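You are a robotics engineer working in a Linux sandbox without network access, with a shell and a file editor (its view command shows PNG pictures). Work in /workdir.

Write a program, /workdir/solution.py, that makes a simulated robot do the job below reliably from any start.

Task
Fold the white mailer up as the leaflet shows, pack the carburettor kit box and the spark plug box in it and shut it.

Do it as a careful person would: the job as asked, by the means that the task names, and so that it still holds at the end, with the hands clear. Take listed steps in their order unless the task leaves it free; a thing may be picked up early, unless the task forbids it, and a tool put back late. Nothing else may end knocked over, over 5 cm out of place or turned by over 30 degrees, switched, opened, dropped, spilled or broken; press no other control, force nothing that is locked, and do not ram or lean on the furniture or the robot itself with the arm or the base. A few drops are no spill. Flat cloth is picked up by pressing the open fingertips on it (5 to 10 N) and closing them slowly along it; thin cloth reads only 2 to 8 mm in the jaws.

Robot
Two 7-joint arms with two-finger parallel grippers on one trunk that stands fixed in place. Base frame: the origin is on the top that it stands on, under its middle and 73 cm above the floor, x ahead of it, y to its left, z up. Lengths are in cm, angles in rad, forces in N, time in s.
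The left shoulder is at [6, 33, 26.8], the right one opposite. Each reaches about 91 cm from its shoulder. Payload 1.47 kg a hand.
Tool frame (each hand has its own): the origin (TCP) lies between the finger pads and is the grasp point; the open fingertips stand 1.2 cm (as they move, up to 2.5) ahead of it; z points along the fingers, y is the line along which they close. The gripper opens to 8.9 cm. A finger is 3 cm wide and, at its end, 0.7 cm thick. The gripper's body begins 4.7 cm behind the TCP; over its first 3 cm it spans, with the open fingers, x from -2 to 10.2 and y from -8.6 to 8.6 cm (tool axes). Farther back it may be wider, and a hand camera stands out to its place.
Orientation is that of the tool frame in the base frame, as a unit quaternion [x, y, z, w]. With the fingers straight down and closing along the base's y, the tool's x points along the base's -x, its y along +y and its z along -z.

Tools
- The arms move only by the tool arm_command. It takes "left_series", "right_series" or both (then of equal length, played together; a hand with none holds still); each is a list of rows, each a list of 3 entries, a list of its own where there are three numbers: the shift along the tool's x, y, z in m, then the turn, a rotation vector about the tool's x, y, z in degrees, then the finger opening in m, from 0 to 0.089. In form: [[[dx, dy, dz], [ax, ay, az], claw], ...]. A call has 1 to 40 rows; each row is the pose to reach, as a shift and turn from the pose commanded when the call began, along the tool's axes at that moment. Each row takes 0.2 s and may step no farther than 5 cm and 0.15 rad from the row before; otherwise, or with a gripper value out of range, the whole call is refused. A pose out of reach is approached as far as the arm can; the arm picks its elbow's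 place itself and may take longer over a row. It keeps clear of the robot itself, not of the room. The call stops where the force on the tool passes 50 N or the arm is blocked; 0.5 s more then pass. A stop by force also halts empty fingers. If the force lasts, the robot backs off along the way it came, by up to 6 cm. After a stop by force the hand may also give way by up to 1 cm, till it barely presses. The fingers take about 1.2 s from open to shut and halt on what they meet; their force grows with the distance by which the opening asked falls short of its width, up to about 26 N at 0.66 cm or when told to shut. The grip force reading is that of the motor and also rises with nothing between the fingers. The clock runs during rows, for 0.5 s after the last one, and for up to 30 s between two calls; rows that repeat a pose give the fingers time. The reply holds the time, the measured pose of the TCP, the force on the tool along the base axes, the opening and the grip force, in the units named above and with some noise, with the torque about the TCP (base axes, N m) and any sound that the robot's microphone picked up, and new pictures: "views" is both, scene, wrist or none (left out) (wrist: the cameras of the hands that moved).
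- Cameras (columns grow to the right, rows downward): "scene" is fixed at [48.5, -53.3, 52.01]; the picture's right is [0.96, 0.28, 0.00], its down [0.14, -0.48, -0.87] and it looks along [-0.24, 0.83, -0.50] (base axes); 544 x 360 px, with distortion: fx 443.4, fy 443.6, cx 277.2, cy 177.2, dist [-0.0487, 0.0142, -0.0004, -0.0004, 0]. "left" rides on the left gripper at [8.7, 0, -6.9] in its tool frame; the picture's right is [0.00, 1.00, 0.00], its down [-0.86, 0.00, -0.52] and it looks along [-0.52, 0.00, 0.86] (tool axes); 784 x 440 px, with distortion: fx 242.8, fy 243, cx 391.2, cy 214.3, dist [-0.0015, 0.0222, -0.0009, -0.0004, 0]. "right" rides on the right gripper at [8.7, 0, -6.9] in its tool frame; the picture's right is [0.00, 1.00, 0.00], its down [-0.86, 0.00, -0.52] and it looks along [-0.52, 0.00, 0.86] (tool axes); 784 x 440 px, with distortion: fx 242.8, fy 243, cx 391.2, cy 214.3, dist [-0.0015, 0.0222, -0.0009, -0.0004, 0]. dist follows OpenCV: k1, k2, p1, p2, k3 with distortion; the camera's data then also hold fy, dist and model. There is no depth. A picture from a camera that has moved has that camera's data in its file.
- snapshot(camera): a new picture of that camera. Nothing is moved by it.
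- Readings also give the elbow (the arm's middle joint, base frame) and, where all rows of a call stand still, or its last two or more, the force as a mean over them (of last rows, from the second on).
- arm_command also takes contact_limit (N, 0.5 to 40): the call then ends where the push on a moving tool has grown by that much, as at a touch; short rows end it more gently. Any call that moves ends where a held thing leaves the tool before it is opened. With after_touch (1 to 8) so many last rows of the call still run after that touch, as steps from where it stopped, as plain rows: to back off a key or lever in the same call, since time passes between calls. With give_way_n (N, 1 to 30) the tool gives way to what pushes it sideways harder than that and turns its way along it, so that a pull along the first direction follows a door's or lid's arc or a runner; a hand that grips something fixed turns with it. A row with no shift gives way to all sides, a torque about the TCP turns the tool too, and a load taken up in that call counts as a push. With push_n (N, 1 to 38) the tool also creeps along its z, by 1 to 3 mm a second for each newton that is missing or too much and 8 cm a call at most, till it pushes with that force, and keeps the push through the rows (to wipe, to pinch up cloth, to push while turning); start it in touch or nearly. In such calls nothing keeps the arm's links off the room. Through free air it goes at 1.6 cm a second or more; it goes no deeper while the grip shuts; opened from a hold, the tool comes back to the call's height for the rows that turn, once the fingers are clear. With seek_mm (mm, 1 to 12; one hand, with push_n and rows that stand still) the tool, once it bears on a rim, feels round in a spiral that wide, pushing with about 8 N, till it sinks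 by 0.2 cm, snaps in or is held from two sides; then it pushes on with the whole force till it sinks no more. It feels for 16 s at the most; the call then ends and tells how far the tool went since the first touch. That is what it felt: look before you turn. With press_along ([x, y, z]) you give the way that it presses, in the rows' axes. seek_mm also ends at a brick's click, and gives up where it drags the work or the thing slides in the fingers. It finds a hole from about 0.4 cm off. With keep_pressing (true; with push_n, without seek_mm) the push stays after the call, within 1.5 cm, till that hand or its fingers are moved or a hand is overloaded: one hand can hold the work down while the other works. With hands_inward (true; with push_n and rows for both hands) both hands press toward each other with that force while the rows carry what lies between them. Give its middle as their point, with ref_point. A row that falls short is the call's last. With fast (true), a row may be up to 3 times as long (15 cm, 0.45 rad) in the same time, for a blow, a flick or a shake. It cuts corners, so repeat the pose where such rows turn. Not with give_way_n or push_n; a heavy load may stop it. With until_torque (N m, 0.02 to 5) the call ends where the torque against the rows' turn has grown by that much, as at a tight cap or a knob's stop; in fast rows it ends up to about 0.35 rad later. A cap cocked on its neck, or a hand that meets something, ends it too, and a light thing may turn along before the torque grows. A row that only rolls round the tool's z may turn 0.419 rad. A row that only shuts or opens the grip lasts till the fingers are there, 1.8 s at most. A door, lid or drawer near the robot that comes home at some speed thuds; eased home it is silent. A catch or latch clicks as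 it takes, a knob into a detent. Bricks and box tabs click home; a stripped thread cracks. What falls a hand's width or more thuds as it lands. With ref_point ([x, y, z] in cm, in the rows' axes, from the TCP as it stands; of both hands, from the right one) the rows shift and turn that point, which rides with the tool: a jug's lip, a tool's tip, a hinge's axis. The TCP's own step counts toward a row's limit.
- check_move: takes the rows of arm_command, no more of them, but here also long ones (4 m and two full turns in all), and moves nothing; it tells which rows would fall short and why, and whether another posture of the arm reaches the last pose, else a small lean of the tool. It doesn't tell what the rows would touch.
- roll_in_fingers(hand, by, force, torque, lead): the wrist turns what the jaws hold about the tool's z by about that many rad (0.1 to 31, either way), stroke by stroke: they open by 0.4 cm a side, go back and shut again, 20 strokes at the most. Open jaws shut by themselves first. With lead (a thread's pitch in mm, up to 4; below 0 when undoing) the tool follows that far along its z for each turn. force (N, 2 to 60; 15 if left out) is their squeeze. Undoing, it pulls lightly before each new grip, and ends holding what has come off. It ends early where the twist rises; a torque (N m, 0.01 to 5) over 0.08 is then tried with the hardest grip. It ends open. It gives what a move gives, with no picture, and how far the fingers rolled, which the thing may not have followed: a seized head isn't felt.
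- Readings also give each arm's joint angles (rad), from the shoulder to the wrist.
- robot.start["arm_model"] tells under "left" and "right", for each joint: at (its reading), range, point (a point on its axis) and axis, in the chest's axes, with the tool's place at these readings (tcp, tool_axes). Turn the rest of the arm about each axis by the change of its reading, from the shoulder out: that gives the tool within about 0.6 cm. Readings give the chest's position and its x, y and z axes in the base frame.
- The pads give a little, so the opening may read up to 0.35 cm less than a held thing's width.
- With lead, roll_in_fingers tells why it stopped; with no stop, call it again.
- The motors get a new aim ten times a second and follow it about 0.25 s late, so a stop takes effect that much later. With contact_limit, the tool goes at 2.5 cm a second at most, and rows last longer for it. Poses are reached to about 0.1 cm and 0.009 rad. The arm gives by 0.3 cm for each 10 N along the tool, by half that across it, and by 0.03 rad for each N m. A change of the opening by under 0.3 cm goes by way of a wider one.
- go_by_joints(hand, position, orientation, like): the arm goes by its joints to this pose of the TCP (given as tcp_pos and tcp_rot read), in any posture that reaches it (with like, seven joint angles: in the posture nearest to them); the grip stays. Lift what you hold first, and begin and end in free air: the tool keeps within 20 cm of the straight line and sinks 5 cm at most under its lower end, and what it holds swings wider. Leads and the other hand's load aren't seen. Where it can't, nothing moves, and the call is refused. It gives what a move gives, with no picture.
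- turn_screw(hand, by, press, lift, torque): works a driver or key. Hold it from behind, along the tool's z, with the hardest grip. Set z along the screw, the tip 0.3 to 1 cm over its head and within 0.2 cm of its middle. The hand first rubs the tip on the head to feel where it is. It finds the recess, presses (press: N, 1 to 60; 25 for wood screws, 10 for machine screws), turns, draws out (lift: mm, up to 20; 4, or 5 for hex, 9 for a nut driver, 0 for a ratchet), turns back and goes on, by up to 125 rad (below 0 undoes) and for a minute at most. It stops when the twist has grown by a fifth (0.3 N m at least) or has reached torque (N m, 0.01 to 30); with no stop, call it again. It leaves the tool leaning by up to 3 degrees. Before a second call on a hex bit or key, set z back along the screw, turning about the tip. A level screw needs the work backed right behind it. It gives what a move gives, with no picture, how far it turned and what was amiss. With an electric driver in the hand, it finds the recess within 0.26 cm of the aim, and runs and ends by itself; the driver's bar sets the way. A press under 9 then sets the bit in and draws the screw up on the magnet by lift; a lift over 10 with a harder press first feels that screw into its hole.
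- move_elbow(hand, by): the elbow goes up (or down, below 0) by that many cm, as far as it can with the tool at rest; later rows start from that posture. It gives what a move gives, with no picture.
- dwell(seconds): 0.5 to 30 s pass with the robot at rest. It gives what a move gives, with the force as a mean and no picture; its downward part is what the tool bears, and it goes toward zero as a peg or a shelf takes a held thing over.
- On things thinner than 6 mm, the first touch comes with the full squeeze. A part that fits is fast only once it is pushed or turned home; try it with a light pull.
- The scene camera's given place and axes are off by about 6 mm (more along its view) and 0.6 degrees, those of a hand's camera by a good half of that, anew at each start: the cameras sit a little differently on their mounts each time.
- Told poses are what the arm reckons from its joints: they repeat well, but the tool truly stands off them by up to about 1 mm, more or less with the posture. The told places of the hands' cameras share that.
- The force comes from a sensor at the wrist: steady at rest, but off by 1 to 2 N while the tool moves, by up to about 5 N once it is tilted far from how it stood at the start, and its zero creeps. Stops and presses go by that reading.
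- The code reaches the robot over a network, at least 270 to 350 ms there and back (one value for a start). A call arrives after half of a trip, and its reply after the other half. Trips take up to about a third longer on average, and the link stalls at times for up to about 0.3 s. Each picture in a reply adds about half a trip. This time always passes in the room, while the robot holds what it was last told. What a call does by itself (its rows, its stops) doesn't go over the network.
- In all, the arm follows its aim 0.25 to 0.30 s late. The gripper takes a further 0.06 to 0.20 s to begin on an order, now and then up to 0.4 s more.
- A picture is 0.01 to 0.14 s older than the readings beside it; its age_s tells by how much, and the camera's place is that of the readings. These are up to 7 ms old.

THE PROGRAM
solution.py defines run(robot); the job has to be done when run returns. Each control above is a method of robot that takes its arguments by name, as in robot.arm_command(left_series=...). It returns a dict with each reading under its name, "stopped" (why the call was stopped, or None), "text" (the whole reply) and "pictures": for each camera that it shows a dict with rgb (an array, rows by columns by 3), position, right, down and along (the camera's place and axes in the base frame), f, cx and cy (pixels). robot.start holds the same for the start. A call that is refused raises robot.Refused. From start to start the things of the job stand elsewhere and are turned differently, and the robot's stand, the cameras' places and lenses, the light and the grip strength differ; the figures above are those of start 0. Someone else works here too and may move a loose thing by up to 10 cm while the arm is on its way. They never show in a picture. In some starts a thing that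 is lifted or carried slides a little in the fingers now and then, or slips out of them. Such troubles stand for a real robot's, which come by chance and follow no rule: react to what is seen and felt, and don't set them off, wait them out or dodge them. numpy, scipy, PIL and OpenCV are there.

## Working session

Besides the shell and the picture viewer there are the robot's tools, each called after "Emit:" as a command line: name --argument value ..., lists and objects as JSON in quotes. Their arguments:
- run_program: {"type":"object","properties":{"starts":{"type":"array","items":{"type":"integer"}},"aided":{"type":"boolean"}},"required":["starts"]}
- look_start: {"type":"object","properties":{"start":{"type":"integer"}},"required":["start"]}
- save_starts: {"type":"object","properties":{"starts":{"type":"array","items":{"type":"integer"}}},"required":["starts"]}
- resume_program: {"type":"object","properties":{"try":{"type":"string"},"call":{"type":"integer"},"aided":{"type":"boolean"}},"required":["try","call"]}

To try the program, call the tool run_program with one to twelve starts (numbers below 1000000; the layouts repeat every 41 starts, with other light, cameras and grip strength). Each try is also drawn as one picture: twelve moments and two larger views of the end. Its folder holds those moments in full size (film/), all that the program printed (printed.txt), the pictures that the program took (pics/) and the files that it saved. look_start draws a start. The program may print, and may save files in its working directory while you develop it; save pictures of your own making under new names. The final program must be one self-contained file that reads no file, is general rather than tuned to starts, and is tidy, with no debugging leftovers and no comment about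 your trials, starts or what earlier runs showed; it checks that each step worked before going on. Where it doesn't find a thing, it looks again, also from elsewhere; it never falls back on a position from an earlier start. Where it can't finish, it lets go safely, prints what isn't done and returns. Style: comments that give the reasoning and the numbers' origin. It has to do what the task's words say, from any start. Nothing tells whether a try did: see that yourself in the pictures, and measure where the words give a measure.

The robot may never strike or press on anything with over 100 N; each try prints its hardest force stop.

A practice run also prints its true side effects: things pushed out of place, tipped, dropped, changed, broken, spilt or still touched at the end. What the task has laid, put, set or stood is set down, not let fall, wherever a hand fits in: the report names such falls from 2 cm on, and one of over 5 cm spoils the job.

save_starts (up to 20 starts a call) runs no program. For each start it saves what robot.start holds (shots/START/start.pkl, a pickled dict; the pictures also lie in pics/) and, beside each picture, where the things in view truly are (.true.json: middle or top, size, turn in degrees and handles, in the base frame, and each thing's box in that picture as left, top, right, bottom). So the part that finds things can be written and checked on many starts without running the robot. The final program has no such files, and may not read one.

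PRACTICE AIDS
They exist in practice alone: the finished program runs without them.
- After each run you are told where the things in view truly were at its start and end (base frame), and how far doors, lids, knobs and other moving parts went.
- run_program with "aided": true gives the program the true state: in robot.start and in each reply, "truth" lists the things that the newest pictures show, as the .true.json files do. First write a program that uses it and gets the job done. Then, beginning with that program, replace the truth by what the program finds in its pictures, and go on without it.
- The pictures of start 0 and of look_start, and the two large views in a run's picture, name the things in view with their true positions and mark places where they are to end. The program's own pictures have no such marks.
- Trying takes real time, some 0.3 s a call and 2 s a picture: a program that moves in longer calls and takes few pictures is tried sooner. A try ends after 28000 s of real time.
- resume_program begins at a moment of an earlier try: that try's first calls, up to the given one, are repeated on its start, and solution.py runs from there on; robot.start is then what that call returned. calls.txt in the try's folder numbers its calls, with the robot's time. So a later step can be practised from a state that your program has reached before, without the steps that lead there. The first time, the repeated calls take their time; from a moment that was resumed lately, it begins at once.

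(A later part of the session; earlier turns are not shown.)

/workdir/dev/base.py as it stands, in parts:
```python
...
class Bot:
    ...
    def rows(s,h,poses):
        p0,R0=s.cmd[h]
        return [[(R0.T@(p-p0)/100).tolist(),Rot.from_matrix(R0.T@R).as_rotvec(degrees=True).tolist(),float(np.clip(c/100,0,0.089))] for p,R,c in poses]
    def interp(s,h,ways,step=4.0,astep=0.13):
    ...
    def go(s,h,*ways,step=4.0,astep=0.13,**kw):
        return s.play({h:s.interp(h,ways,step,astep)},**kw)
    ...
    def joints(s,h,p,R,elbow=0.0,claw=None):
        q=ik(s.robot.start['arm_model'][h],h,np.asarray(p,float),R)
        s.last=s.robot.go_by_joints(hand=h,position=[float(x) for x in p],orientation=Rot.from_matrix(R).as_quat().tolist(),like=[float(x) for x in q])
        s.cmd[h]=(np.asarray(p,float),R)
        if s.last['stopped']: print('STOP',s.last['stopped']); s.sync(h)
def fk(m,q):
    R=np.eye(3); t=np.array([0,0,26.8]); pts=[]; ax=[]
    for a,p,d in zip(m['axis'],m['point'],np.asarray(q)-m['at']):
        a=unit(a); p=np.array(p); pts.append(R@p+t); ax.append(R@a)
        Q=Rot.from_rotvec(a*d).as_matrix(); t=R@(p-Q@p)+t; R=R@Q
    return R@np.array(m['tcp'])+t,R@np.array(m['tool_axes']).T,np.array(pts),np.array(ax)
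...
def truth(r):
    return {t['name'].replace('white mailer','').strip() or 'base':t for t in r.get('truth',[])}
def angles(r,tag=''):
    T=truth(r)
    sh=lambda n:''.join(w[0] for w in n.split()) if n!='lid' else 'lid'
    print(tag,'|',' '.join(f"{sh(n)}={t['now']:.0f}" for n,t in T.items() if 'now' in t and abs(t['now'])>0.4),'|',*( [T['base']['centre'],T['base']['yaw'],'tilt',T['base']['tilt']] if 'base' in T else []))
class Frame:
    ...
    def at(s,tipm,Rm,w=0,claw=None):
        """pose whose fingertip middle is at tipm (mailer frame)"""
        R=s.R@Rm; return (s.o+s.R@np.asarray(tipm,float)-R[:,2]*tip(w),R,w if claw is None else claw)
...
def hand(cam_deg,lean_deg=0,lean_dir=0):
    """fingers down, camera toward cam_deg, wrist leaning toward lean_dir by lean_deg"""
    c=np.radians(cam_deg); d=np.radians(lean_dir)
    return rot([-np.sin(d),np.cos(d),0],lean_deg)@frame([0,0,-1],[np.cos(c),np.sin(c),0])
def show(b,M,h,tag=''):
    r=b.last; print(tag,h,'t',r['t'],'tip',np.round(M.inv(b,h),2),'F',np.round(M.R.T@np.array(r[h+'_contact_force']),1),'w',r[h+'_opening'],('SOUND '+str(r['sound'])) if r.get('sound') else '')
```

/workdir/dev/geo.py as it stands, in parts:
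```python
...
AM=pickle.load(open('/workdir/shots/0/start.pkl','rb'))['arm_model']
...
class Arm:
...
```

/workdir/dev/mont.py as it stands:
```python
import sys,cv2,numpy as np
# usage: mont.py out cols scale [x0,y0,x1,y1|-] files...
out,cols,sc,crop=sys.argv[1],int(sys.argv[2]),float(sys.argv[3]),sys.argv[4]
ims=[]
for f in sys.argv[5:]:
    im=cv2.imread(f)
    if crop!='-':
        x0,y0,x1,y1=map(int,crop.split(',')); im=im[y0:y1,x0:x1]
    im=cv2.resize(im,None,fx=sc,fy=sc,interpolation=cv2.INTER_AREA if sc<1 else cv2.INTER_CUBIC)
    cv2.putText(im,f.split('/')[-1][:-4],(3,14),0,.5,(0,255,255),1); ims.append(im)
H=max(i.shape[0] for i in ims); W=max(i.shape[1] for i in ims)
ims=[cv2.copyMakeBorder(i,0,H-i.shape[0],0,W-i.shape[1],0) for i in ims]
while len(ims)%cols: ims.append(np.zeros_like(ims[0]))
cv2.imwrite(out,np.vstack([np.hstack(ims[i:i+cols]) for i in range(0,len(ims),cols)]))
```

Emit:
run_program --starts '[12]'

```text
start 12: the program ran to its end; ended at 44 s after 26 calls; force stops 0; side effects: none; picture: runs/017_start12/film.png
truly, at the start (base frame, cm): white mailer middle [25.7, 4.9, 0.2], turned 93.0 degrees; carburettor kit box middle [25.3, 32.6, 0.9], turned -18.0 degrees; white mailer inside top [25.3, 4.9, 0.3], turned 93.0 degrees; spark plug box middle [17.1, -28.6, 1.1], turned -62.0 degrees; white mailer right front ear middle [33.3, 16.5, 0.2], turned to -0.0 degrees (shut 90.0, open 0.0); white mailer right wall top middle [24.9, 20.9, 0.2], turned to -0.0 degrees (shut 90.0, open 0.0); white mailer right outer wall middle [25.1, 17.4, 0.2], turned to -0.0 degrees (shut 90.0, open 0.0); white mailer right inner wall middle [24.8, 24.3, 0.2], turned to -0.0 degrees (shut 90.0, open 0.0); white mailer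 front wall middle [34.0, 5.3, 0.2], turned to 0.0 degrees (shut 90.0, open 0.0); white mailer left front ear middle [34.4, -5.9, 0.2], turned to -0.0 degrees (shut 90.0, open 0.0); white mailer left wall top middle [26.5, -11.1, 0.2], turned to -0.0 degrees (shut 90.0, open 0.0); white mailer left inner wall middle [26.6, -14.5, 0.2], turned to -0.0 degrees (shut 90.0, open 0.0); white mailer left outer wall middle [26.3, -7.6, 0.2], turned to -0.0 degrees (shut 90.0, open 0.0); white mailer right back ear middle [17.0, 15.7, 0.2], turned to 0.0 degrees (shut 90.0, open 0.0); white mailer left back ear middle [18.1, -6.7, 0.2], turned to 0.0 degrees (shut 90.0, open 0.0); white mailer back wall middle [17.4, 4.5, 0.2], turned to -0.0 degrees (shut 90.0, open 0.0)
truly, at the end (base frame, cm): white mailer middle [25.4, 5.0, 0.2], turned 93.0 degrees; carburettor kit box middle [25.3, 32.6, 0.9], turned -18.0 degrees; white mailer inside top [25.0, 5.0, 0.3], turned 93.0 degrees; spark plug box middle [17.1, -28.6, 1.1], turned -62.0 degrees; white mailer front wall middle [33.7, 5.5, 0.2], turned to 0.0 degrees (shut 90.0, open 0.0); white mailer left outer wall middle [26.1, -7.4, 0.2], turned to 0.0 degrees (shut 90.0, open 0.0); white mailer left back ear middle [17.9, -6.6, 0.2], turned to 0.0 degrees (shut 90.0, open 0.0); white mailer back wall middle [17.1, 4.6, 0.2], turned to 0.0 degrees (shut 90.0, open 0.0); white mailer left wall top middle [26.3, -10.9, 0.2], turned to 0.0 degrees (shut 90.0, open 0.0); white mailer right outer wall middle [24.8, 17.5, 0.2], turned to 0.0 degrees (shut 90.0, open 0.0); white mailer right front ear middle [33.0, 16.7, 0.2], turned to 0.0 degrees (shut 90.0, open 0.0); white mailer left inner wall middle [26.4, -14.3, 0.2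], turned to 0.0 degrees (shut 90.0, open 0.0); white mailer left front ear middle [34.2, -5.8, 0.2], turned to 0.0 degrees (shut 90.0, open 0.0); white mailer right back ear middle [16.7, 15.9, 0.2], turned to 0.0 degrees (shut 90.0, open 0.0); white mailer right wall top middle [24.6, 21.0, 0.2], turned to -0.0 degrees (shut 90.0, open 0.0); white mailer left lid wing middle [9.6, -6.3, 0.2], turned to 0.0 degrees (shut 90.0, open 0.0)
truly, parts that move: white mailer right front ear turns from 90 (shut) to 0 (open) degrees: -0 at the start, -0 to -0 on the way, 0 at the end; white mailer right wall top turns from 90 (shut) to 0 (open) degrees: -0 at the start, -0 to -0 on the way, -0 at the end; white mailer right outer wall turns from 90 (shut) to 0 (open) degrees: -0 at the start, -0 to -0 on the way, 0 at the end; white mailer right inner wall turns from 90 (shut) to 0 (open) degrees: -0 at the start, -0 to -0 on the way, -0 at the end; white mailer front wall turns from 90 (shut) to 0 (open) degrees: 0 at the start, 0 to 0 on the way, 0 at the end; white mailer left front ear turns from 90 (shut) to 0 (open) degrees: -0 at the start, -0 to -0 on the way, 0 at the end; white mailer left wall top turns from 90 (shut) to 0 (open) degrees: -0 at the start, -0 to -0 on the way, 0 at the end; white mailer left inner wall turns from 90 (shut) to 0 (open) degrees: -0 at the start, -0 to -0 on the way, 0 at the end
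8 20 0.74:0(0,-0) 0.08:4(-1,1) -0.50:3(-1,0) -0.88:5(-2,-0) w 8.19 u -2.19 F0 [-0.2  0.   0. ]
4 -30 0.74:0(0,0) 0.09:4(2,1) -0.41:5(3,0) -0.88:4(2,0) w 4.16 u -1.78 F0 [-0.4 -0.1 -0.1]
```

```bash
cd /workdir; ls runs/017_start12/pics | grep png; python dev/mont.py pics/m0.png 3 1.5 250,0,560,330 $(ls runs/017_start12/pics/*left.png | sed -n '2p;4p;5p;6p;8p;9p')
```

```text
000_left.png
000_right.png
000_scene.png
011_left.png
013_left.png
015_left.png
018_left.png
024_left.png
026_left.png
029_left.png
031_left.png
```

View /workdir/pics/m0.png

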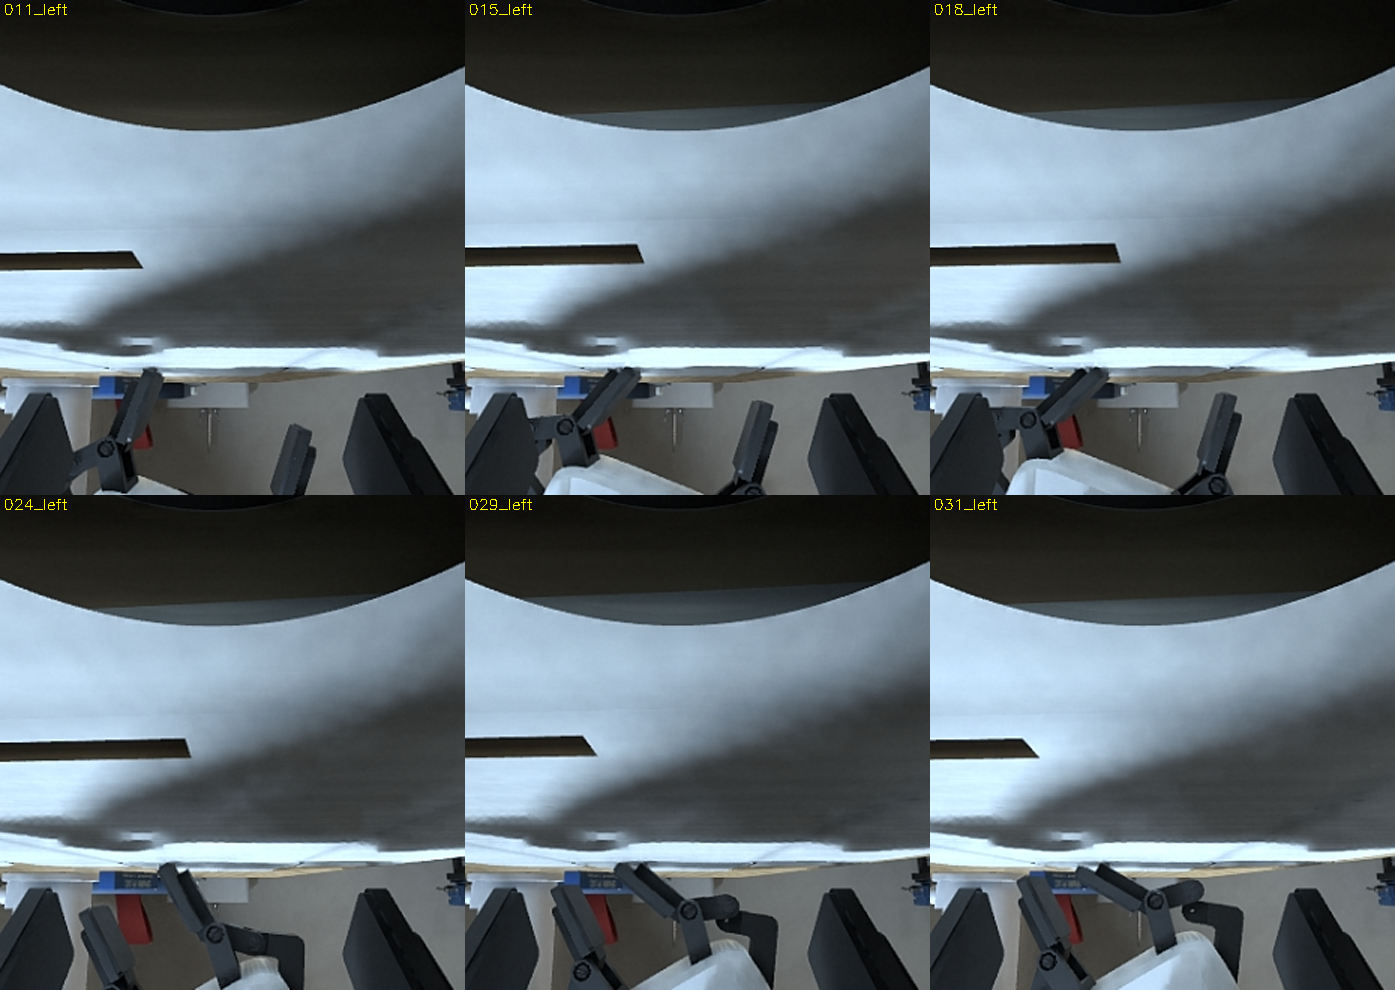

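```bash
cd /workdir
cd dev; python - <<'E'
from geo import *
m=AM['right']; print(m['range']); print(np.round(m['point'],1)); print(np.round(m['axis'],2)); print(m['tcp'],m['at'])
for q4 in (1.5,2,2.5,2.8,3.0,3.1):
    p,R,pts,ax=fk(m,[0,0,0,q4,0,1,0]); print(q4,np.round(np.linalg.norm(pts[5]-pts[1]),1),np.round(np.linalg.norm(pts[4]-pts[1]),1),np.round(R.T@(pts[5]-p),1),np.round(R.T@(pts[6]-p),1))
# max lean for the right hand by tip position and lean direction
for x,y in ((20,0),(26,0),(26,-8),(20,-10),(26,8),(20,8),(26,-16),(14,-12)):
    out=[]
    for d in (180,210,240,270,300,330):
        best=-1
        for l in range(0,75,5):
            R=hand(60,l,d); a=Arm('right',(np.array([x,y,.3])-R[:,2]*2.5,R,0))
            if a.err>.3 or a.lim[:6].min()<.08: break
            best=l
        out.append(best)
    print(x,y,out)
E
```

```text
[[-3.05433, 3.05433], [-2.02458, 2.05949], [-3.05433, 3.05433], [-0.05236, 3.15905], [-3.05433, 3.05433], [-1.65806, 3.10669], [-3.05433, 3.05433]]
[[  6.  -33.    0. ]
 [  6.  -33.    0. ]
 [ 10.7 -29.8  28.7]
 [ 14.5 -26.3  27.7]
 [ 40.6  -2.9  29.9]
 [ 40.6  -2.9  29.9]
 [ 46.2   2.2  20.2]]
[[ 0.    0.    1.  ]
 [-0.56  0.83  0.  ]
 [ 0.16  0.11  0.98]
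 [-0.67  0.74  0.03]
 [ 0.73  0.66 -0.16]
 [-0.67  0.74 -0.  ]
 [ 0.    0.   -1.  ]]
[46.25, 2.21, 5.19] [0.59516, 0.19618, 0.14085, 1.53833, -0.02793, 1.40866, -2.40297]
1.5 55.4 55.4 [ -7.6  -0.  -24.7] [  0.  -0. -15.]
2 45.4 45.4 [ -7.6  -0.  -24.7] [  0.  -0. -15.]
2.5 32.6 32.6 [ -7.6  -0.  -24.7] [  0.  -0. -15.]
2.8 24.0 24.0 [ -7.6  -0.  -24.7] [  0.  -0. -15.]
3.0 18.1 18.1 [ -7.6  -0.  -24.7] [  0.  -0. -15.]
3.1 15.1 15.1 [ -7.6  -0.  -24.7] [  0.  -0. -15.]
20 0 [70, 70, 50, 70, 70, 70]
26 0 [70, 35, 50, 35, 70, 70]
26 -8 [70, 25, 20, 70, 70, 70]
20 -10 [70, 5, 5, 10, 70, 70]
26 8 [70, 70, 60, 50, 70, 70]
20 8 [70, 70, 50, 35, 70, 70]
26 -16 [5, 5, 5, 70, 70, 70]
14 -12 [-1, -1, -1, -1, -1, -1]
```

```bash
cd /workdir
cat > dev/e7.py <<'E'
def dirv(a): return np.array([np.cos(np.radians(a)),0,np.sin(np.radians(a))])
def run(robot):
    b=Bot(robot); M=Frame([30.9,1.8],87); A='right'; B='left'; v=-4.5
    HB=hand(90,25,180)
    b.go(A,(None,None,4.0))
    b.joints(A,*M.at([12,v,20],hand(90))[:2])
    b.go(B,(None,None,0))
    b.joints(B,*M.at([-12,8,15],HB)[:2])
    b.go(B,M.at([-9.7,5,3],HB),M.at([-9.7,5,1],HB),(None,))
    r=b.go(B,M.at([-9.7,5,-0.05],HB),(None,),(None,),step=.3); show(b,M,B,'press')
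    w=4.0; hb=np.array([-5.15,v,.12])
    def pose(c,lean,w=4.0):
        return M.at(np.asarray(c)-dirv(-lean)*w/2,hand(90,lean,0),w)
    b.go(A,pose([12.3,v,3],5),pose([12.3,v,.6],5),(None,))
    r=b.go(A,pose([12.3,v,.1],5),(None,),step=.3); show(b,M,A,'down')
    r=b.go(A,pose(hb+16.35*dirv(0),5),(None,),(None,),step=.3); show(b,M,A,'push')
    for th in (3,8,16,26,36,46):
        r=b.go(A,*[pose(hb+(16.35-min(.2,t*.02))*dirv(t),5) for t in (th-2,th)],step=.7,views='wrist'); show(b,M,A,th); show(b,M,B); angles(r)
    r=b.go(A,pose(hb+18*dirv(44),5),pose(hb+18*dirv(25),15),(None,),views='both'); angles(r,'released')
E
cat dev/base.py dev/e7.py > solution.py
```

```text
(no output)
```

Emit:
run_program --starts '[13]' --aided true

```text
start 13: the program ran to its end; ended at 36 s after 16 calls; force stops 0; side effects: none; picture: runs/018_start13/film.png
truly, at the start (base frame, cm): white mailer middle [30.9, 1.8, 0.2], turned 87.0 degrees; carburettor kit box middle [17.1, 23.5, 0.9], turned 7.0 degrees; white mailer inside top [30.5, 1.8, 0.3], turned 87.0 degrees; spark plug box middle [11.0, -16.7, 1.1], turned 167.0 degrees; white mailer left front ear middle [38.3, -9.9, 0.2], turned to -0.0 degrees (shut 90.0, open 0.0); white mailer left outer wall middle [30.1, -10.7, 0.2], turned to -0.0 degrees (shut 90.0, open 0.0); white mailer left wall top middle [29.9, -14.1, 0.2], turned to -0.0 degrees (shut 90.0, open 0.0); white mailer left inner wall middle [29.7, -17.5, 0.2], turned to -0.0 degrees (shut 90.0, open 0.0); white mailer front wall middle [39.1, 1.3, 0.2], turned to -0.0 degrees (shut 90.0, open 0.0); white mailer right inner wall middle [32.0, 21.2, 0.2], turned to -0.0 degrees (shut 90.0, open 0.0); white mailer left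 back ear middle [22.1, -9.0, 0.2], turned to 0.0 degrees (shut 90.0, open 0.0); white mailer right wall top middle [31.8, 17.8, 0.2], turned to -0.0 degrees (shut 90.0, open 0.0); white mailer right front ear middle [39.6, 12.6, 0.2], turned to -0.0 degrees (shut 90.0, open 0.0); white mailer right outer wall middle [31.6, 14.3, 0.2], turned to -0.0 degrees (shut 90.0, open 0.0); white mailer back wall middle [22.6, 2.3, 0.2], turned to -0.0 degrees (shut 90.0, open 0.0); white mailer right back ear middle [23.4, 13.5, 0.2], turned to 0.0 degrees (shut 90.0, open 0.0)
truly, at the end (base frame, cm): white mailer middle [30.6, 1.8, 0.2], turned 87.0 degrees; carburettor kit box middle [17.1, 23.5, 0.9], turned 7.0 degrees; white mailer inside top [30.2, 1.8, 0.3], turned 87.0 degrees; spark plug box middle [11.0, -16.7, 1.1], turned 167.0 degrees; white mailer back wall middle [22.3, 2.3, 0.2], turned to 0.0 degrees (shut 90.0, open 0.0); white mailer right back ear middle [23.2, 13.5, 0.2], turned to 0.0 degrees (shut 90.0, open 0.0); white mailer right lid wing middle [14.9, 13.3, 0.2], turned to 0.0 degrees (shut 90.0, open 0.0); white mailer lid middle [14.2, 2.8, 0.2], turned to 0.0 degrees (shut 90.0, open 0.0); white mailer front wall middle [38.9, 1.3, 0.2], turned to -0.0 degrees (shut 90.0, open 0.0); white mailer left front ear middle [38.1, -9.9, 0.2], turned to 0.0 degrees (shut 90.0, open 0.0); white mailer right outer wall middle [31.4, 14.3, 0.2], turned to -0.0 degrees (shut 90.0, open 0.0); white mailer tuck flap middle [6.5, 3.3, 0.2], turned to -0.0 degrees (shut 90.0, open 0.0); white mailer left outer wall middle [29.9, -10.7, 0.2], turned to -0.0 degrees (shut 90.0, open 0.0); white mailer right wall top middle [31.6, 17.8, 0.2], turned to -0.0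 degrees (shut 90.0, open 0.0); white mailer left back ear middle [21.8, -8.9, 0.2], turned to 0.0 degrees (shut 90.0, open 0.0); white mailer left lid wing middle [13.6, -7.7, 0.2], turned to 0.0 degrees (shut 90.0, open 0.0)
truly, parts that move: white mailer left front ear turns from 90 (shut) to 0 (open) degrees: -0 at the start, -0 to -0 on the way, 0 at the end; white mailer left outer wall turns from 90 (shut) to 0 (open) degrees: -0 at the start, -0 to -0 on the way, -0 at the end; white mailer left wall top turns from 90 (shut) to 0 (open) degrees: -0 at the start, -0 to -0 on the way, -0 at the end; white mailer left inner wall turns from 90 (shut) to 0 (open) degrees: -0 at the start, -0 to -0 on the way, -0 at the end; white mailer front wall turns from 90 (shut) to 0 (open) degrees: -0 at the start, -0 to -0 on the way, -0 at the end; white mailer right inner wall turns from 90 (shut) to 0 (open) degrees: -0 at the start, -0 to -0 on the way, -0 at the end; white mailer left back ear turns from 90 (shut) to 0 (open) degrees: 0 at the start, 0 to 0 on the way, 0 at the end; white mailer right wall top turns from 90 (shut) to 0 (open) degrees: -0 at the start, -0 to -0 on the way, -0 at the end
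SHORT left [-0.3  0.3  3.5]
SHORT left [-0.3  0.3  4.5]
press left t 17.2 tip [-10.02   5.34   4.48] F [0.2 0.1 0.2] w 0.0 
down right t 20.9 tip [10.3  -4.49  0.29] F [ 0.5  0.1 -0.1] w 4.03 
push right t 23.0 tip [ 9.2  -4.47  0.27] F [ 0.4  0.  -0.2] w 4.03 
3 right t 24.3 tip [ 9.09 -4.56  1.14] F [ 0.4  0.2 -0.4] w 4.03 
 left t 24.3 tip [-10.02   5.36   4.48] F [ 0.1 -0.1  0.2] w 0.0 
 |  | [30.6, 1.8, 0.2] 87.0 tilt 0
8 right t 26.0 tip [ 8.9  -4.53  2.57] F [ 0.5  0.  -0.2] w 4.03 
 left t 26.0 tip [-10.02   5.36   4.48] F [ 0.2 -0.1  0.2] w 0.0 
 |  | [30.6, 1.8, 0.2] 87.0 tilt 0
16 right t 27.8 tip [ 8.34 -4.54  4.75] F [ 0.4  0.4 -0.1] w 4.03 
 left t 27.8 tip [-10.02   5.35   4.48] F [0.2 0.  0.3] w 0.0 
 |  | [30.6, 1.8, 0.2] 87.0 tilt 0
26 right t 29.8 tip [ 7.31 -4.52  7.37] F [ 0.4  0.3 -0.4] w 4.03 
 left t 29.8 tip [-10.02   5.36   4.48] F [ 0.1 -0.1  0.3] w 0.0 
 |  | [30.6, 1.8, 0.2] 87.0 tilt 0
36 right t 31.9 tip [ 5.81 -4.49  9.8 ] F [ 0.2  0.1 -0.1] w 4.03 
 left t 31.9 tip [-10.02   5.35   4.48] F [ 0.2 -0.1  0.3] w 0.0 
 |  | [30.6, 1.8, 0.2] 87.0 tilt 0
46 right t 33.9 tip [ 4.07 -4.46 11.9 ] F [ 0.6  0.2 -0.1] w 4.03 
 left t 33.9 tip [-10.02   5.35   4.48] F [ 0.2 -0.1  0.2] w 0.0 
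 |  | [30.6, 1.8, 0.2] 87.0 tilt 0
released |  | [30.6, 1.8, 0.2] 87.0 tilt 0
```

```bash
cd /workdir; cat > dev/e8.py <<'E'
def run(robot):
    b=Bot(robot); M=Frame([30.9,1.8],87); B='left'
    print(b.last['left_joint angles'],b.last['left_elbow'],b.last['left_tcp_pos'])
    for HB,v in ((hand(90,25,180),5),(hand(90,25,180),8),(hand(90,25,165),5),(hand(90,20,180),5)):
        r=robot.check_move(left_series=b.rows(B,[M.at([-9.7,v,-0.05],HB)])); print(r['text'][:600]); print(r.keys())
    r=b.go(B,M.at([-9.7,5,1],hand(90,25,180)),views='both'); print(r['text'][:500])
E
cat dev/base.py dev/e8.py > solution.py; cat runs/018_start13/calls.txt | head -8
```

```text
1 1.8 s arm_command
2 4.7 s go_by_joints
3 7.0 s arm_command
4 14.3 s go_by_joints
5 15.9 s arm_command
6 17.2 s arm_command
7 19.5 s arm_command
8 20.9 s arm_command
```

Emit:
resume_program --try "018_start13" --call 5 --aided true

```text
start 13: the program ran to its end; ended at 19 s after 5 calls; force stops 0; side effects: none; picture: runs/019_start13/film.png
truly, at the start (base frame, cm): white mailer middle [30.9, 1.8, 0.2], turned 87.0 degrees; carburettor kit box middle [17.1, 23.5, 0.9], turned 7.0 degrees; white mailer inside top [30.5, 1.8, 0.3], turned 87.0 degrees; spark plug box middle [11.0, -16.7, 1.1], turned 167.0 degrees; white mailer left front ear middle [38.3, -9.9, 0.2], turned to -0.0 degrees (shut 90.0, open 0.0); white mailer left outer wall middle [30.1, -10.7, 0.2], turned to -0.0 degrees (shut 90.0, open 0.0); white mailer left wall top middle [29.9, -14.1, 0.2], turned to -0.0 degrees (shut 90.0, open 0.0); white mailer left inner wall middle [29.7, -17.5, 0.2], turned to -0.0 degrees (shut 90.0, open 0.0); white mailer front wall middle [39.1, 1.3, 0.2], turned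 to -0.0 degrees (shut 90.0, open 0.0); white mailer right inner wall middle [32.0, 21.2, 0.2], turned to -0.0 degrees (shut 90.0, open 0.0); white mailer left back ear middle [22.1, -9.0, 0.2], turned to 0.0 degrees (shut 90.0, open 0.0); white mailer right wall top middle [31.8, 17.8, 0.2], turned to -0.0 degrees (shut 90.0, open 0.0); white mailer right front ear middle [39.6, 12.6, 0.2], turned to -0.0 degrees (shut 90.0, open 0.0); white mailer right outer wall middle [31.6, 14.3, 0.2], turned to -0.0 degrees (shut 90.0, open 0.0); white mailer back wall middle [22.6, 2.3, 0.2], turned to -0.0 degrees (shut 90.0, open 0.0); white mailer right back ear middle [23.4, 13.5, 0.2], turned to 0.0 degrees (shut 90.0, open 0.0)
truly, at the end (base frame, cm): white mailer middle [30.9, 1.8, 0.2], turned 87.0 degrees; carburettor kit box middle [17.1, 23.5, 0.9], turned 7.0 degrees; white mailer inside top [30.5, 1.8, 0.3], turned 87.0 degrees; spark plug box middle [11.0, -16.7, 1.1], turned 167.0 degrees; white mailer back wall middle [22.6, 2.3, 0.2], turned to -0.0 degrees (shut 90.0, open 0.0); white mailer right back ear middle [23.4, 13.5, 0.2], turned to 0.0 degrees (shut 90.0, open 0.0); white mailer right lid wing middle [15.1, 13.2, 0.2], turned to 0.0 degrees (shut 90.0, open 0.0); white mailer lid middle [14.4, 2.8, 0.2], turned to -0.0 degrees (shut 90.0, open 0.0); white mailer right outer wall middle [31.6, 14.3, 0.2], turned to -0.0 degrees (shut 90.0, open 0.0); white mailer tuck flap middle [6.7, 3.2, 0.2], turned to -0.0 degrees (shut 90.0, open 0.0); white mailer right wall top middle [31.8, 17.8, 0.2], turned to -0.0 degrees (shut 90.0, open 0.0); white mailer left lid wing middle [13.8, -7.7, 0.2], turned to 0.0 degrees (shut 90.0, open 0.0); white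 mailer left back ear middle [22.1, -9.0, 0.2], turned to 0.0 degrees (shut 90.0, open 0.0); white mailer right inner wall middle [32.0, 21.2, 0.2], turned to -0.0 degrees (shut 90.0, open 0.0); white mailer front wall middle [39.1, 1.3, 0.2], turned to -0.0 degrees (shut 90.0, open 0.0); white mailer right front ear middle [39.6, 12.6, 0.2], turned to -0.0 degrees (shut 90.0, open 0.0)
truly, parts that move: white mailer left front ear turns from 90 (shut) to 0 (open) degrees: -0 at the start, -0 to -0 on the way, -0 at the end; white mailer left outer wall turns from 90 (shut) to 0 (open) degrees: -0 at the start, -0 to -0 on the way, -0 at the end; white mailer left wall top turns from 90 (shut) to 0 (open) degrees: -0 at the start, -0 to -0 on the way, -0 at the end; white mailer left inner wall turns from 90 (shut) to 0 (open) degrees: -0 at the start, -0 to -0 on the way, -0 at the end; white mailer front wall turns from 90 (shut) to 0 (open) degrees: -0 at the start, -0 to -0 on the way, -0 at the end; white mailer right inner wall turns from 90 (shut) to 0 (open) degrees: -0 at the start, -0 to -0 on the way, -0 at the end; white mailer left back ear turns from 90 (shut) to 0 (open) degrees: 0 at the start, 0 to 0 on the way, 0 at the end; white mailer right wall top turns from 90 (shut) to 0 (open) degrees: -0 at the start, -0 to -0 on the way, -0 at the end
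[0.543, -0.471, 0.838, 3.011, -0.222, 0.347, 3.068] [-4.71, 34.89, 54.51] [20.14, 7.71, 6.65]
left hand would fall short: row 1 (row 1: the arm would meet the robot's body; short by 4.5 cm and 0.0 rad; another posture of the arm reaches the last pose)
dict_keys(['stopped', 'text', 'left hand would fall short', 'truth', 'pictures'])
left hand would fall short: row 1 (row 1: the arm would meet the robot's body; short by 5.2 cm and 0.0 rad; another posture of the arm reaches the last pose)
dict_keys(['stopped', 'text', 'left hand would fall short', 'truth', 'pictures'])
left hand would fall short: row 1 (row 1: the arm would meet the robot's body; short by 4.5 cm and 0.122 rad; another posture of the arm reaches the last pose)
dict_keys(['stopped', 'text', 'left hand would fall short', 'truth', 'pictures'])
left hand would fall short: row 1 (row 1: the arm would meet the robot's body; short by 4.3 cm and 0.087 rad; another posture of the arm reaches the last pose)
dict_keys(['stopped', 'text', 'left hand would fall short', 'truth', 'pictures'])
SHORT left [-0.3  0.4  3.5]
t: 18.2
left_tcp_pos: [20.16, 7.71, 6.67]
left_tcp_rot: [0.708, 0.672, 0.15, 0.156]
left_contact_force: [0.2, 0.1, 0.3]
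left_ft_torque: [0.03, 0.07, 0.0]
left_opening: 0.0
left_finger_force: 22.9
left_joint angles: [0.545, -0.473, 0.836, 3.012, -0.222, 0.344, 3.068]
left_elbow: [-4.71, 34.89, 54.51]
left hand out of reach, approached as far as the arm can: row 1 (row 1: the arm would meet the robot's body; short by 3.5 cm and 0.0 rad)
right_tcp_pos: [42.66, -3.33, 22.4]
right_tcp_rot: [0.726, 0.
```

```bash
cd /workdir; cat > dev/e8.py <<'E'
import re
def run(robot):
    b=Bot(robot); h='right'
    b.go('left',([10,70,34],))
    b.joints(h,[30,-5,15],hand(120))
    why={}
    for z in (0.3,12):
      print('z',z,'dirs 150 180 210 240 270 300')
      for x in (14,19,24,29):
        line=[]
        for y in (-18,-10,-2,6):
            cell=[]
            for d in (150,180,210,240,270,300):
                if z>1 and d in(150,210,300): continue
                P=[]
                for l in range(0,61,5):
                    R=hand(75,l,d); P.append((np.array([x,y,z+2])-R[:,2]*2.5-2*Z,R,0))
                t=robot.check_move(right_series=b.rows(h,P))['text']
                m=re.search(r'short: row (\d+).*?\(row \d+: (.*?);',t)
                if m: k=why.setdefault(m.group(2),'abcdefgh'[len(why)]); cell.append(f'{(int(m.group(1))-2)*5}{k}')
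                elif 'fall short' in t and 'row' in t: cell.append('?'); print(t[:200])
                else: cell.append('60')
            line.append(f'y{y}: '+' '.join(cell))
        print(x,' | '.join(line))
    print(why)
E
cat dev/base.py dev/e8.py > solution.py
```

```text
(no output)
```

Emit:
run_program --starts '[13]' --aided true

```text
start 13: the program ran to its end; ended at 54 s after 146 calls; force stops 0; side effects: none; picture: runs/020_start13/film.png
truly, at the start (base frame, cm): white mailer middle [30.9, 1.8, 0.2], turned 87.0 degrees; carburettor kit box middle [17.1, 23.5, 0.9], turned 7.0 degrees; white mailer inside top [30.5, 1.8, 0.3], turned 87.0 degrees; spark plug box middle [11.0, -16.7, 1.1], turned 167.0 degrees; white mailer left front ear middle [38.3, -9.9, 0.2], turned to -0.0 degrees (shut 90.0, open 0.0); white mailer left outer wall middle [30.1, -10.7, 0.2], turned to -0.0 degrees (shut 90.0, open 0.0); white mailer left wall top middle [29.9, -14.1, 0.2], turned to -0.0 degrees (shut 90.0, open 0.0); white mailer left inner wall middle [29.7, -17.5, 0.2], turned to -0.0 degrees (shut 90.0, open 0.0); white mailer front wall middle [39.1, 1.3, 0.2], turned to -0.0 degrees (shut 90.0, open 0.0); white mailer right inner wall middle [32.0, 21.2, 0.2], turned to -0.0 degrees (shut 90.0, open 0.0); white mailer left back ear middle [22.1, -9.0, 0.2], turned to 0.0 degrees (shut 90.0, open 0.0); white mailer right wall top middle [31.8, 17.8, 0.2], turned to -0.0 degrees (shut 90.0, open 0.0); white mailer right front ear middle [39.6, 12.6, 0.2], turned to -0.0 degrees (shut 90.0, open 0.0); white mailer right outer wall middle [31.6, 14.3, 0.2], turned to -0.0 degrees (shut 90.0, open 0.0); white mailer back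 wall middle [22.6, 2.3, 0.2], turned to -0.0 degrees (shut 90.0, open 0.0); white mailer right back ear middle [23.4, 13.5, 0.2], turned to 0.0 degrees (shut 90.0, open 0.0)
truly, at the end (base frame, cm): white mailer middle [30.9, 1.8, 0.2], turned 87.0 degrees; carburettor kit box middle [17.1, 23.5, 0.9], turned 7.0 degrees; white mailer inside top [30.5, 1.8, 0.3], turned 87.0 degrees; spark plug box middle [11.0, -16.7, 1.1], turned 167.0 degrees; white mailer left outer wall middle [30.1, -10.7, 0.2], turned to -0.0 degrees (shut 90.0, open 0.0); white mailer left back ear middle [22.1, -9.0, 0.2], turned to 0.0 degrees (shut 90.0, open 0.0); white mailer left wall top middle [29.9, -14.1, 0.2], turned to -0.0 degrees (shut 90.0, open 0.0); white mailer left front ear middle [38.3, -9.9, 0.2], turned to -0.0 degrees (shut 90.0, open 0.0); white mailer back wall middle [22.6, 2.3, 0.2], turned to -0.0 degrees (shut 90.0, open 0.0); white mailer front wall middle [39.1, 1.3, 0.2], turned to -0.0 degrees (shut 90.0, open 0.0); white mailer left inner wall middle [29.7, -17.5, 0.2], turned to -0.0 degrees (shut 90.0, open 0.0); white mailer left lid wing middle [13.8, -7.7, 0.2], turned to 0.0 degrees (shut 90.0, open 0.0); white mailer lid middle [14.4, 2.8, 0.2], turned to -0.0 degrees (shut 90.0, open 0.0); white mailer right outer wall middle [31.6, 14.3, 0.2], turned to -0.0 degrees (shut 90.0, open 0.0); white mailer right back ear middle [23.4, 13.5, 0.2], turned to 0.0 degrees (shut 90.0, open 0.0); white mailer right front ear middle [39.6, 12.6, 0.2], turned to -0.0 degrees (shut 90.0, open 0.0)
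truly, parts that move: white mailer left front ear turns from 90 (shut) to 0 (open) degrees: -0 at the start, -0 to -0 on the way, -0 at the end; white mailer left outer wall turns from 90 (shut) to 0 (open) degrees: -0 at the start, -0 to -0 on the way, -0 at the end; white mailer left wall top turns from 90 (shut) to 0 (open) degrees: -0 at the start, -0 to -0 on the way, -0 at the end; white mailer left inner wall turns from 90 (shut) to 0 (open) degrees: -0 at the start, -0 to -0 on the way, -0 at the end; white mailer front wall turns from 90 (shut) to 0 (open) degrees: -0 at the start, -0 to -0 on the way, -0 at the end; white mailer right inner wall turns from 90 (shut) to 0 (open) degrees: -0 at the start, -0 to -0 on the way, -0 at the end; white mailer left back ear turns from 90 (shut) to 0 (open) degrees: 0 at the start, 0 to 0 on the way, 0 at the end; white mailer right wall top turns from 90 (shut) to 0 (open) degrees: -0 at the start, -0 to -0 on the way, -0 at the end
SHORT left [ 2.6 -4.3 -0.1]
z 0.3 dirs 150 180 210 240 270 300
14 y-18: -5a -5a -5a -5a -5a -5a | y-10: 30a 60 60 30a 35a 60 | y-2: 15a 15a 20a 60 60 60 | y6: 60 30a 30a 40a 60 60
19 y-18: 60 5a 5b 5b 5a 60 | y-10: 40a 60 60 35a 60 60 | y-2: 60 35a 60 60 60 60 | y6: 60 45a 45a 60 60 60
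24 y-18: 60 35a 15a 30a 60 60 | y-10: 55a 60 60 45a 60 60 | y-2: 60 50a 60 50a 60 60 | y6: 60 55a 60 60 60 60
29 y-18: 60 60 40a 60 60 60 | y-10: 60 60 60 60 60 60 | y-2: 60 60 60 60 60 60 | y6: 60 60 60 60 60 60
z 12 dirs 150 180 210 240 270 300
14 y-18: 60 10c 15c | y-10: 60 25c 25c | y-2: 35a 55a 40a | y6: 35a 60 60
19 y-18: 60 15c 25c | y-10: 60 25b 35c | y-2: 45a 55a 60 | y6: 50a 60 60
24 y-18: 40c 25c 60 | y-10: 60 30b 60 | y-2: 55a 60 60 | y6: 60 60 60
29 y-18: 40b 35c 60 | y-10: 60 55a 60 | y-2: 60 60 60 | y6: 60 60 60
{"the arm would meet the robot's body": 'a', 'joint 4 at its end (1 is at the shoulder)': 'b', 'joint 2, 4 at its end (1 is at the shoulder)': 'c'}
```

```bash
cd /workdir
sed -i 's/HB=hand(90,25,180)/HB=hand(270,35,180)/; s/M.at(\[-9.7,5,3\],HB),M.at(\[-9.7,5,1\],HB)/M.at([-9.5,6,3],HB),M.at([-9.5,6,1.2],HB)/; s/M.at(\[-9.7,5,-0.05\],HB)/M.at([-9.5,6,0.1],HB)/' dev/e7.py; cat dev/base.py dev/e7.py > solution.py
```

```text
(no output)
```

Emit:
run_program --starts '[13]' --aided true

```text
start 13: the program ran to its end; ended at 34 s after 16 calls; force stops 0; side effects: mailer back is still touched; picture: runs/021_start13/film.png
truly, at the start (base frame, cm): white mailer middle [30.9, 1.8, 0.2], turned 87.0 degrees; carburettor kit box middle [17.1, 23.5, 0.9], turned 7.0 degrees; white mailer inside top [30.5, 1.8, 0.3], turned 87.0 degrees; spark plug box middle [11.0, -16.7, 1.1], turned 167.0 degrees; white mailer left front ear middle [38.3, -9.9, 0.2], turned to -0.0 degrees (shut 90.0, open 0.0); white mailer left outer wall middle [30.1, -10.7, 0.2], turned to -0.0 degrees (shut 90.0, open 0.0); white mailer left wall top middle [29.9, -14.1, 0.2], turned to -0.0 degrees (shut 90.0, open 0.0); white mailer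 left inner wall middle [29.7, -17.5, 0.2], turned to -0.0 degrees (shut 90.0, open 0.0); white mailer front wall middle [39.1, 1.3, 0.2], turned to -0.0 degrees (shut 90.0, open 0.0); white mailer right inner wall middle [32.0, 21.2, 0.2], turned to -0.0 degrees (shut 90.0, open 0.0); white mailer left back ear middle [22.1, -9.0, 0.2], turned to 0.0 degrees (shut 90.0, open 0.0); white mailer right wall top middle [31.8, 17.8, 0.2], turned to -0.0 degrees (shut 90.0, open 0.0); white mailer right front ear middle [39.6, 12.6, 0.2], turned to -0.0 degrees (shut 90.0, open 0.0); white mailer right outer wall middle [31.6, 14.3, 0.2], turned to -0.0 degrees (shut 90.0, open 0.0); white mailer back wall middle [22.6, 2.3, 0.2], turned to -0.0 degrees (shut 90.0, open 0.0); white mailer right back ear middle [23.4, 13.5, 0.2], turned to 0.0 degrees (shut 90.0, open 0.0)
truly, at the end (base frame, cm): white mailer middle [30.8, 1.7, 0.3], turned 86.0 degrees; carburettor kit box middle [17.1, 23.5, 0.9], turned 7.0 degrees; white mailer inside top [30.4, 1.7, 0.4], turned 86.0 degrees; spark plug box middle [11.0, -16.7, 1.1], turned 167.0 degrees; white mailer right back ear middle [23.4, 13.4, 0.2], turned to 0.2 degrees (shut 90.0, open 0.0); white mailer back wall middle [22.5, 2.2, 0.2], turned to 1.1 degrees (shut 90.0, open 0.0); white mailer right lid wing middle [15.1, 13.3, 0.2], turned to 0.3 degrees (shut 90.0, open 0.0); white mailer lid middle [14.4, 2.8, 0.2], turned to 0.8 degrees (shut 90.0, open 0.0); white mailer front wall middle [39.1, 1.1, 0.4], turned to 0.1 degrees (shut 90.0, open 0.0); white mailer left front ear middle [38.2, -10.1, 0.4], turned to -0.0 degrees (shut 90.0, open 0.0); white mailer right outer wall middle [31.7, 14.1, 0.3], turned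 to 0.1 degrees (shut 90.0, open 0.0); white mailer tuck flap middle [6.7, 3.3, 0.3], turned to -0.0 degrees (shut 90.0, open 0.0); white mailer right wall top middle [31.9, 17.6, 0.3], turned to 0.0 degrees (shut 90.0, open 0.0); white mailer left outer wall middle [30.0, -10.8, 0.3], turned to -0.0 degrees (shut 90.0, open 0.0); white mailer left lid wing middle [13.7, -7.7, 0.2], turned to 0.0 degrees (shut 90.0, open 0.0); white mailer right inner wall middle [32.1, 21.0, 0.3], turned to 0.0 degrees (shut 90.0, open 0.0)
truly, parts that move: white mailer left front ear turns from 90 (shut) to 0 (open) degrees: -0 at the start, -0 to -0 on the way, -0 at the end; white mailer left outer wall turns from 90 (shut) to 0 (open) degrees: -0 at the start, -0 to -0 on the way, -0 at the end; white mailer left wall top turns from 90 (shut) to 0 (open) degrees: -0 at the start, -0 to -0 on the way, -0 at the end; white mailer left inner wall turns from 90 (shut) to 0 (open) degrees: -0 at the start, -0 to -0 on the way, -0 at the end; white mailer front wall turns from 90 (shut) to 0 (open) degrees: -0 at the start, -0 to 5.1 on the way, 0.1 at the end; white mailer right inner wall turns from 90 (shut) to 0 (open) degrees: -0 at the start, -0 to -0 on the way, 0 at the end; white mailer left back ear turns from 90 (shut) to 0 (open) degrees: 0 at the start, 0 to 0 on the way, 0 at the end; white mailer right wall top turns from 90 (shut) to 0 (open) degrees: -0 at the start, -0 to -0 on the way, 0 at the end
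press left t 15.3 tip [-9.5   6.04  0.44] F [-2.1  3.3 11.8] w 0.0 
down right t 19.0 tip [10.29 -4.49  0.27] F [ 0.2 -0.1 -0.1] w 4.03 
push right t 21.0 tip [ 9.35 -4.52  0.32] F [ 3.2 -0.3 -0.3] w 4.13 
3 right t 22.3 tip [ 9.25 -4.62  1.2 ] F [ 3.6 -0.  -0.4] w 4.13 
 left t 22.3 tip [-9.51  6.    0.44] F [-1.9  3.1 11.5] w 0.0 
 | fw=1 bw=3 | [30.8, 1.7, 0.4] 86.0 tilt 3
8 right t 23.9 tip [ 9.09 -4.61  2.59] F [ 4.2 -1.3 -0.6] w 4.13 
 left t 23.9 tip [-9.51  6.    0.45] F [-2.   3.  11.6] w 0.0 
 | fw=3 bw=7 | [30.8, 1.7, 0.8] 86.0 tilt 7
16 right t 25.7 tip [ 8.61 -4.62  4.75] F [ 4.3 -2.  -0.8] w 4.13 
 left t 25.7 tip [-9.52  5.99  0.46] F [-2.2  3.  12.1] w 0.0 
 | fw=5 bw=12 lid=1 | [30.6, 1.7, 1.4] 86.0 tilt 13
26 right t 27.7 tip [ 7.34 -4.52  7.37] F [ 0.3  0.3 -0.2] w 4.03 
 left t 27.7 tip [-9.54  5.98  0.42] F [-2.7  4.  13.8] w 0.0 
 | bw=1 lid=1 | [30.8, 1.7, 0.3] 86.0 tilt 1
36 right t 29.8 tip [ 5.87 -4.49  9.81] F [ 0.4  0.1 -0.2] w 4.03 
 left t 29.8 tip [-9.55  5.97  0.41] F [-2.5  3.9 13.8] w 0.0 
 | bw=1 lid=1 | [30.8, 1.7, 0.3] 86.0 tilt 1
46 right t 31.9 tip [ 4.02 -4.53 11.88] F [0.1 0.  0. ] w 4.03 
 left t 31.9 tip [-9.55  5.96  0.41] F [-2.6  3.8 13.7] w 0.0 
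 | bw=1 lid=1 | [30.8, 1.7, 0.3] 86.0 tilt 1
released | bw=1 lid=1 | [30.8, 1.7, 0.3] 86.0 tilt 1
```

```bash
cd /workdir; cat > dev/e7.py <<'E'
def dirv(a): return np.array([np.cos(np.radians(a)),0,np.sin(np.radians(a))])
def run(robot):
    b=Bot(robot); M=Frame([30.9,1.8],87); A='right'; B='left'; v=4
    HB=hand(270,35,180)
    b.go(A,(None,None,4.0))
    b.joints(A,*M.at([12,v,20],hand(90))[:2])
    b.go(B,(None,None,0))
    b.joints(B,*M.at([-12,8,15],HB)[:2])
    b.go(B,M.at([-9.5,v,3],HB),M.at([-9.5,v,1.2],HB),(None,))
    r=b.go(B,M.at([-9.5,v,-0.05],HB),(None,),(None,),step=.3); show(b,M,B,'press')
    w=4.0; hb=np.array([-5.15,v,.12])
    def pose(c,lean,w=4.0):
        return M.at(np.asarray(c)-dirv(-lean)*w/2,hand(90,lean,0),w)
    b.go(A,pose([12.3,v,3],5),pose([12.3,v,.6],5),(None,))
    r=b.go(A,pose([12.3,v,.1],5),(None,),step=.3); show(b,M,A,'down')
    rad=16.15
    r=b.go(A,pose(hb+rad*dirv(0),5),(None,),(None,),step=.3); show(b,M,A,'push')
    t0=0
    for th in (5,11,18,26,35,45):
        N=(M.R.T@np.array(r[A+'_contact_force']))@dirv(t0); r0=rad; rad+=np.clip((N-8)*.06,-.25,.2)-.05
        r=b.go(A,*[pose(hb+(r0+(rad-r0)*min(1,2*f))*dirv(t0+(th-t0)*f),5) for f in (.25,.5,.75,1)],step=.7,views='wrist'); show(b,M,A,f'{th} {rad:.2f}'); angles(r); t0=th
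    show(b,M,B)
    r=b.go(A,pose(hb+rad*dirv(36),5),pose(hb+(rad+.2)*dirv(28),5),pose(hb+18*dirv(25),5),(None,),views='both'); angles(r,'released')
    th=truth(r)['back wall']['now']; v=-4.5; hb[1]=v
    b.go(A,pose(hb+19*dirv(th),30),pose(hb+18*dirv(th-10),30),pose(hb+15.6*dirv(th-10),30))
    t0=th-10
    for th in (45,60,75,90,100,110):
        ts=np.linspace(t0,th,6)[1:]
        r=b.go(A,*[pose(hb+15.2*dirv(t),np.interp(t,[30,100],[30,10])) for t in ts],views='wrist'); show(b,M,A,th); angles(r); t0=th
    show(b,M,B)
    r=b.go(A,*[pose(hb+15.2*dirv(t),10) for t in (100,90,80,75)],views='both'); angles(r,'released')
E
cat dev/base.py dev/e7.py > solution.py
```

```text
(no output)
```

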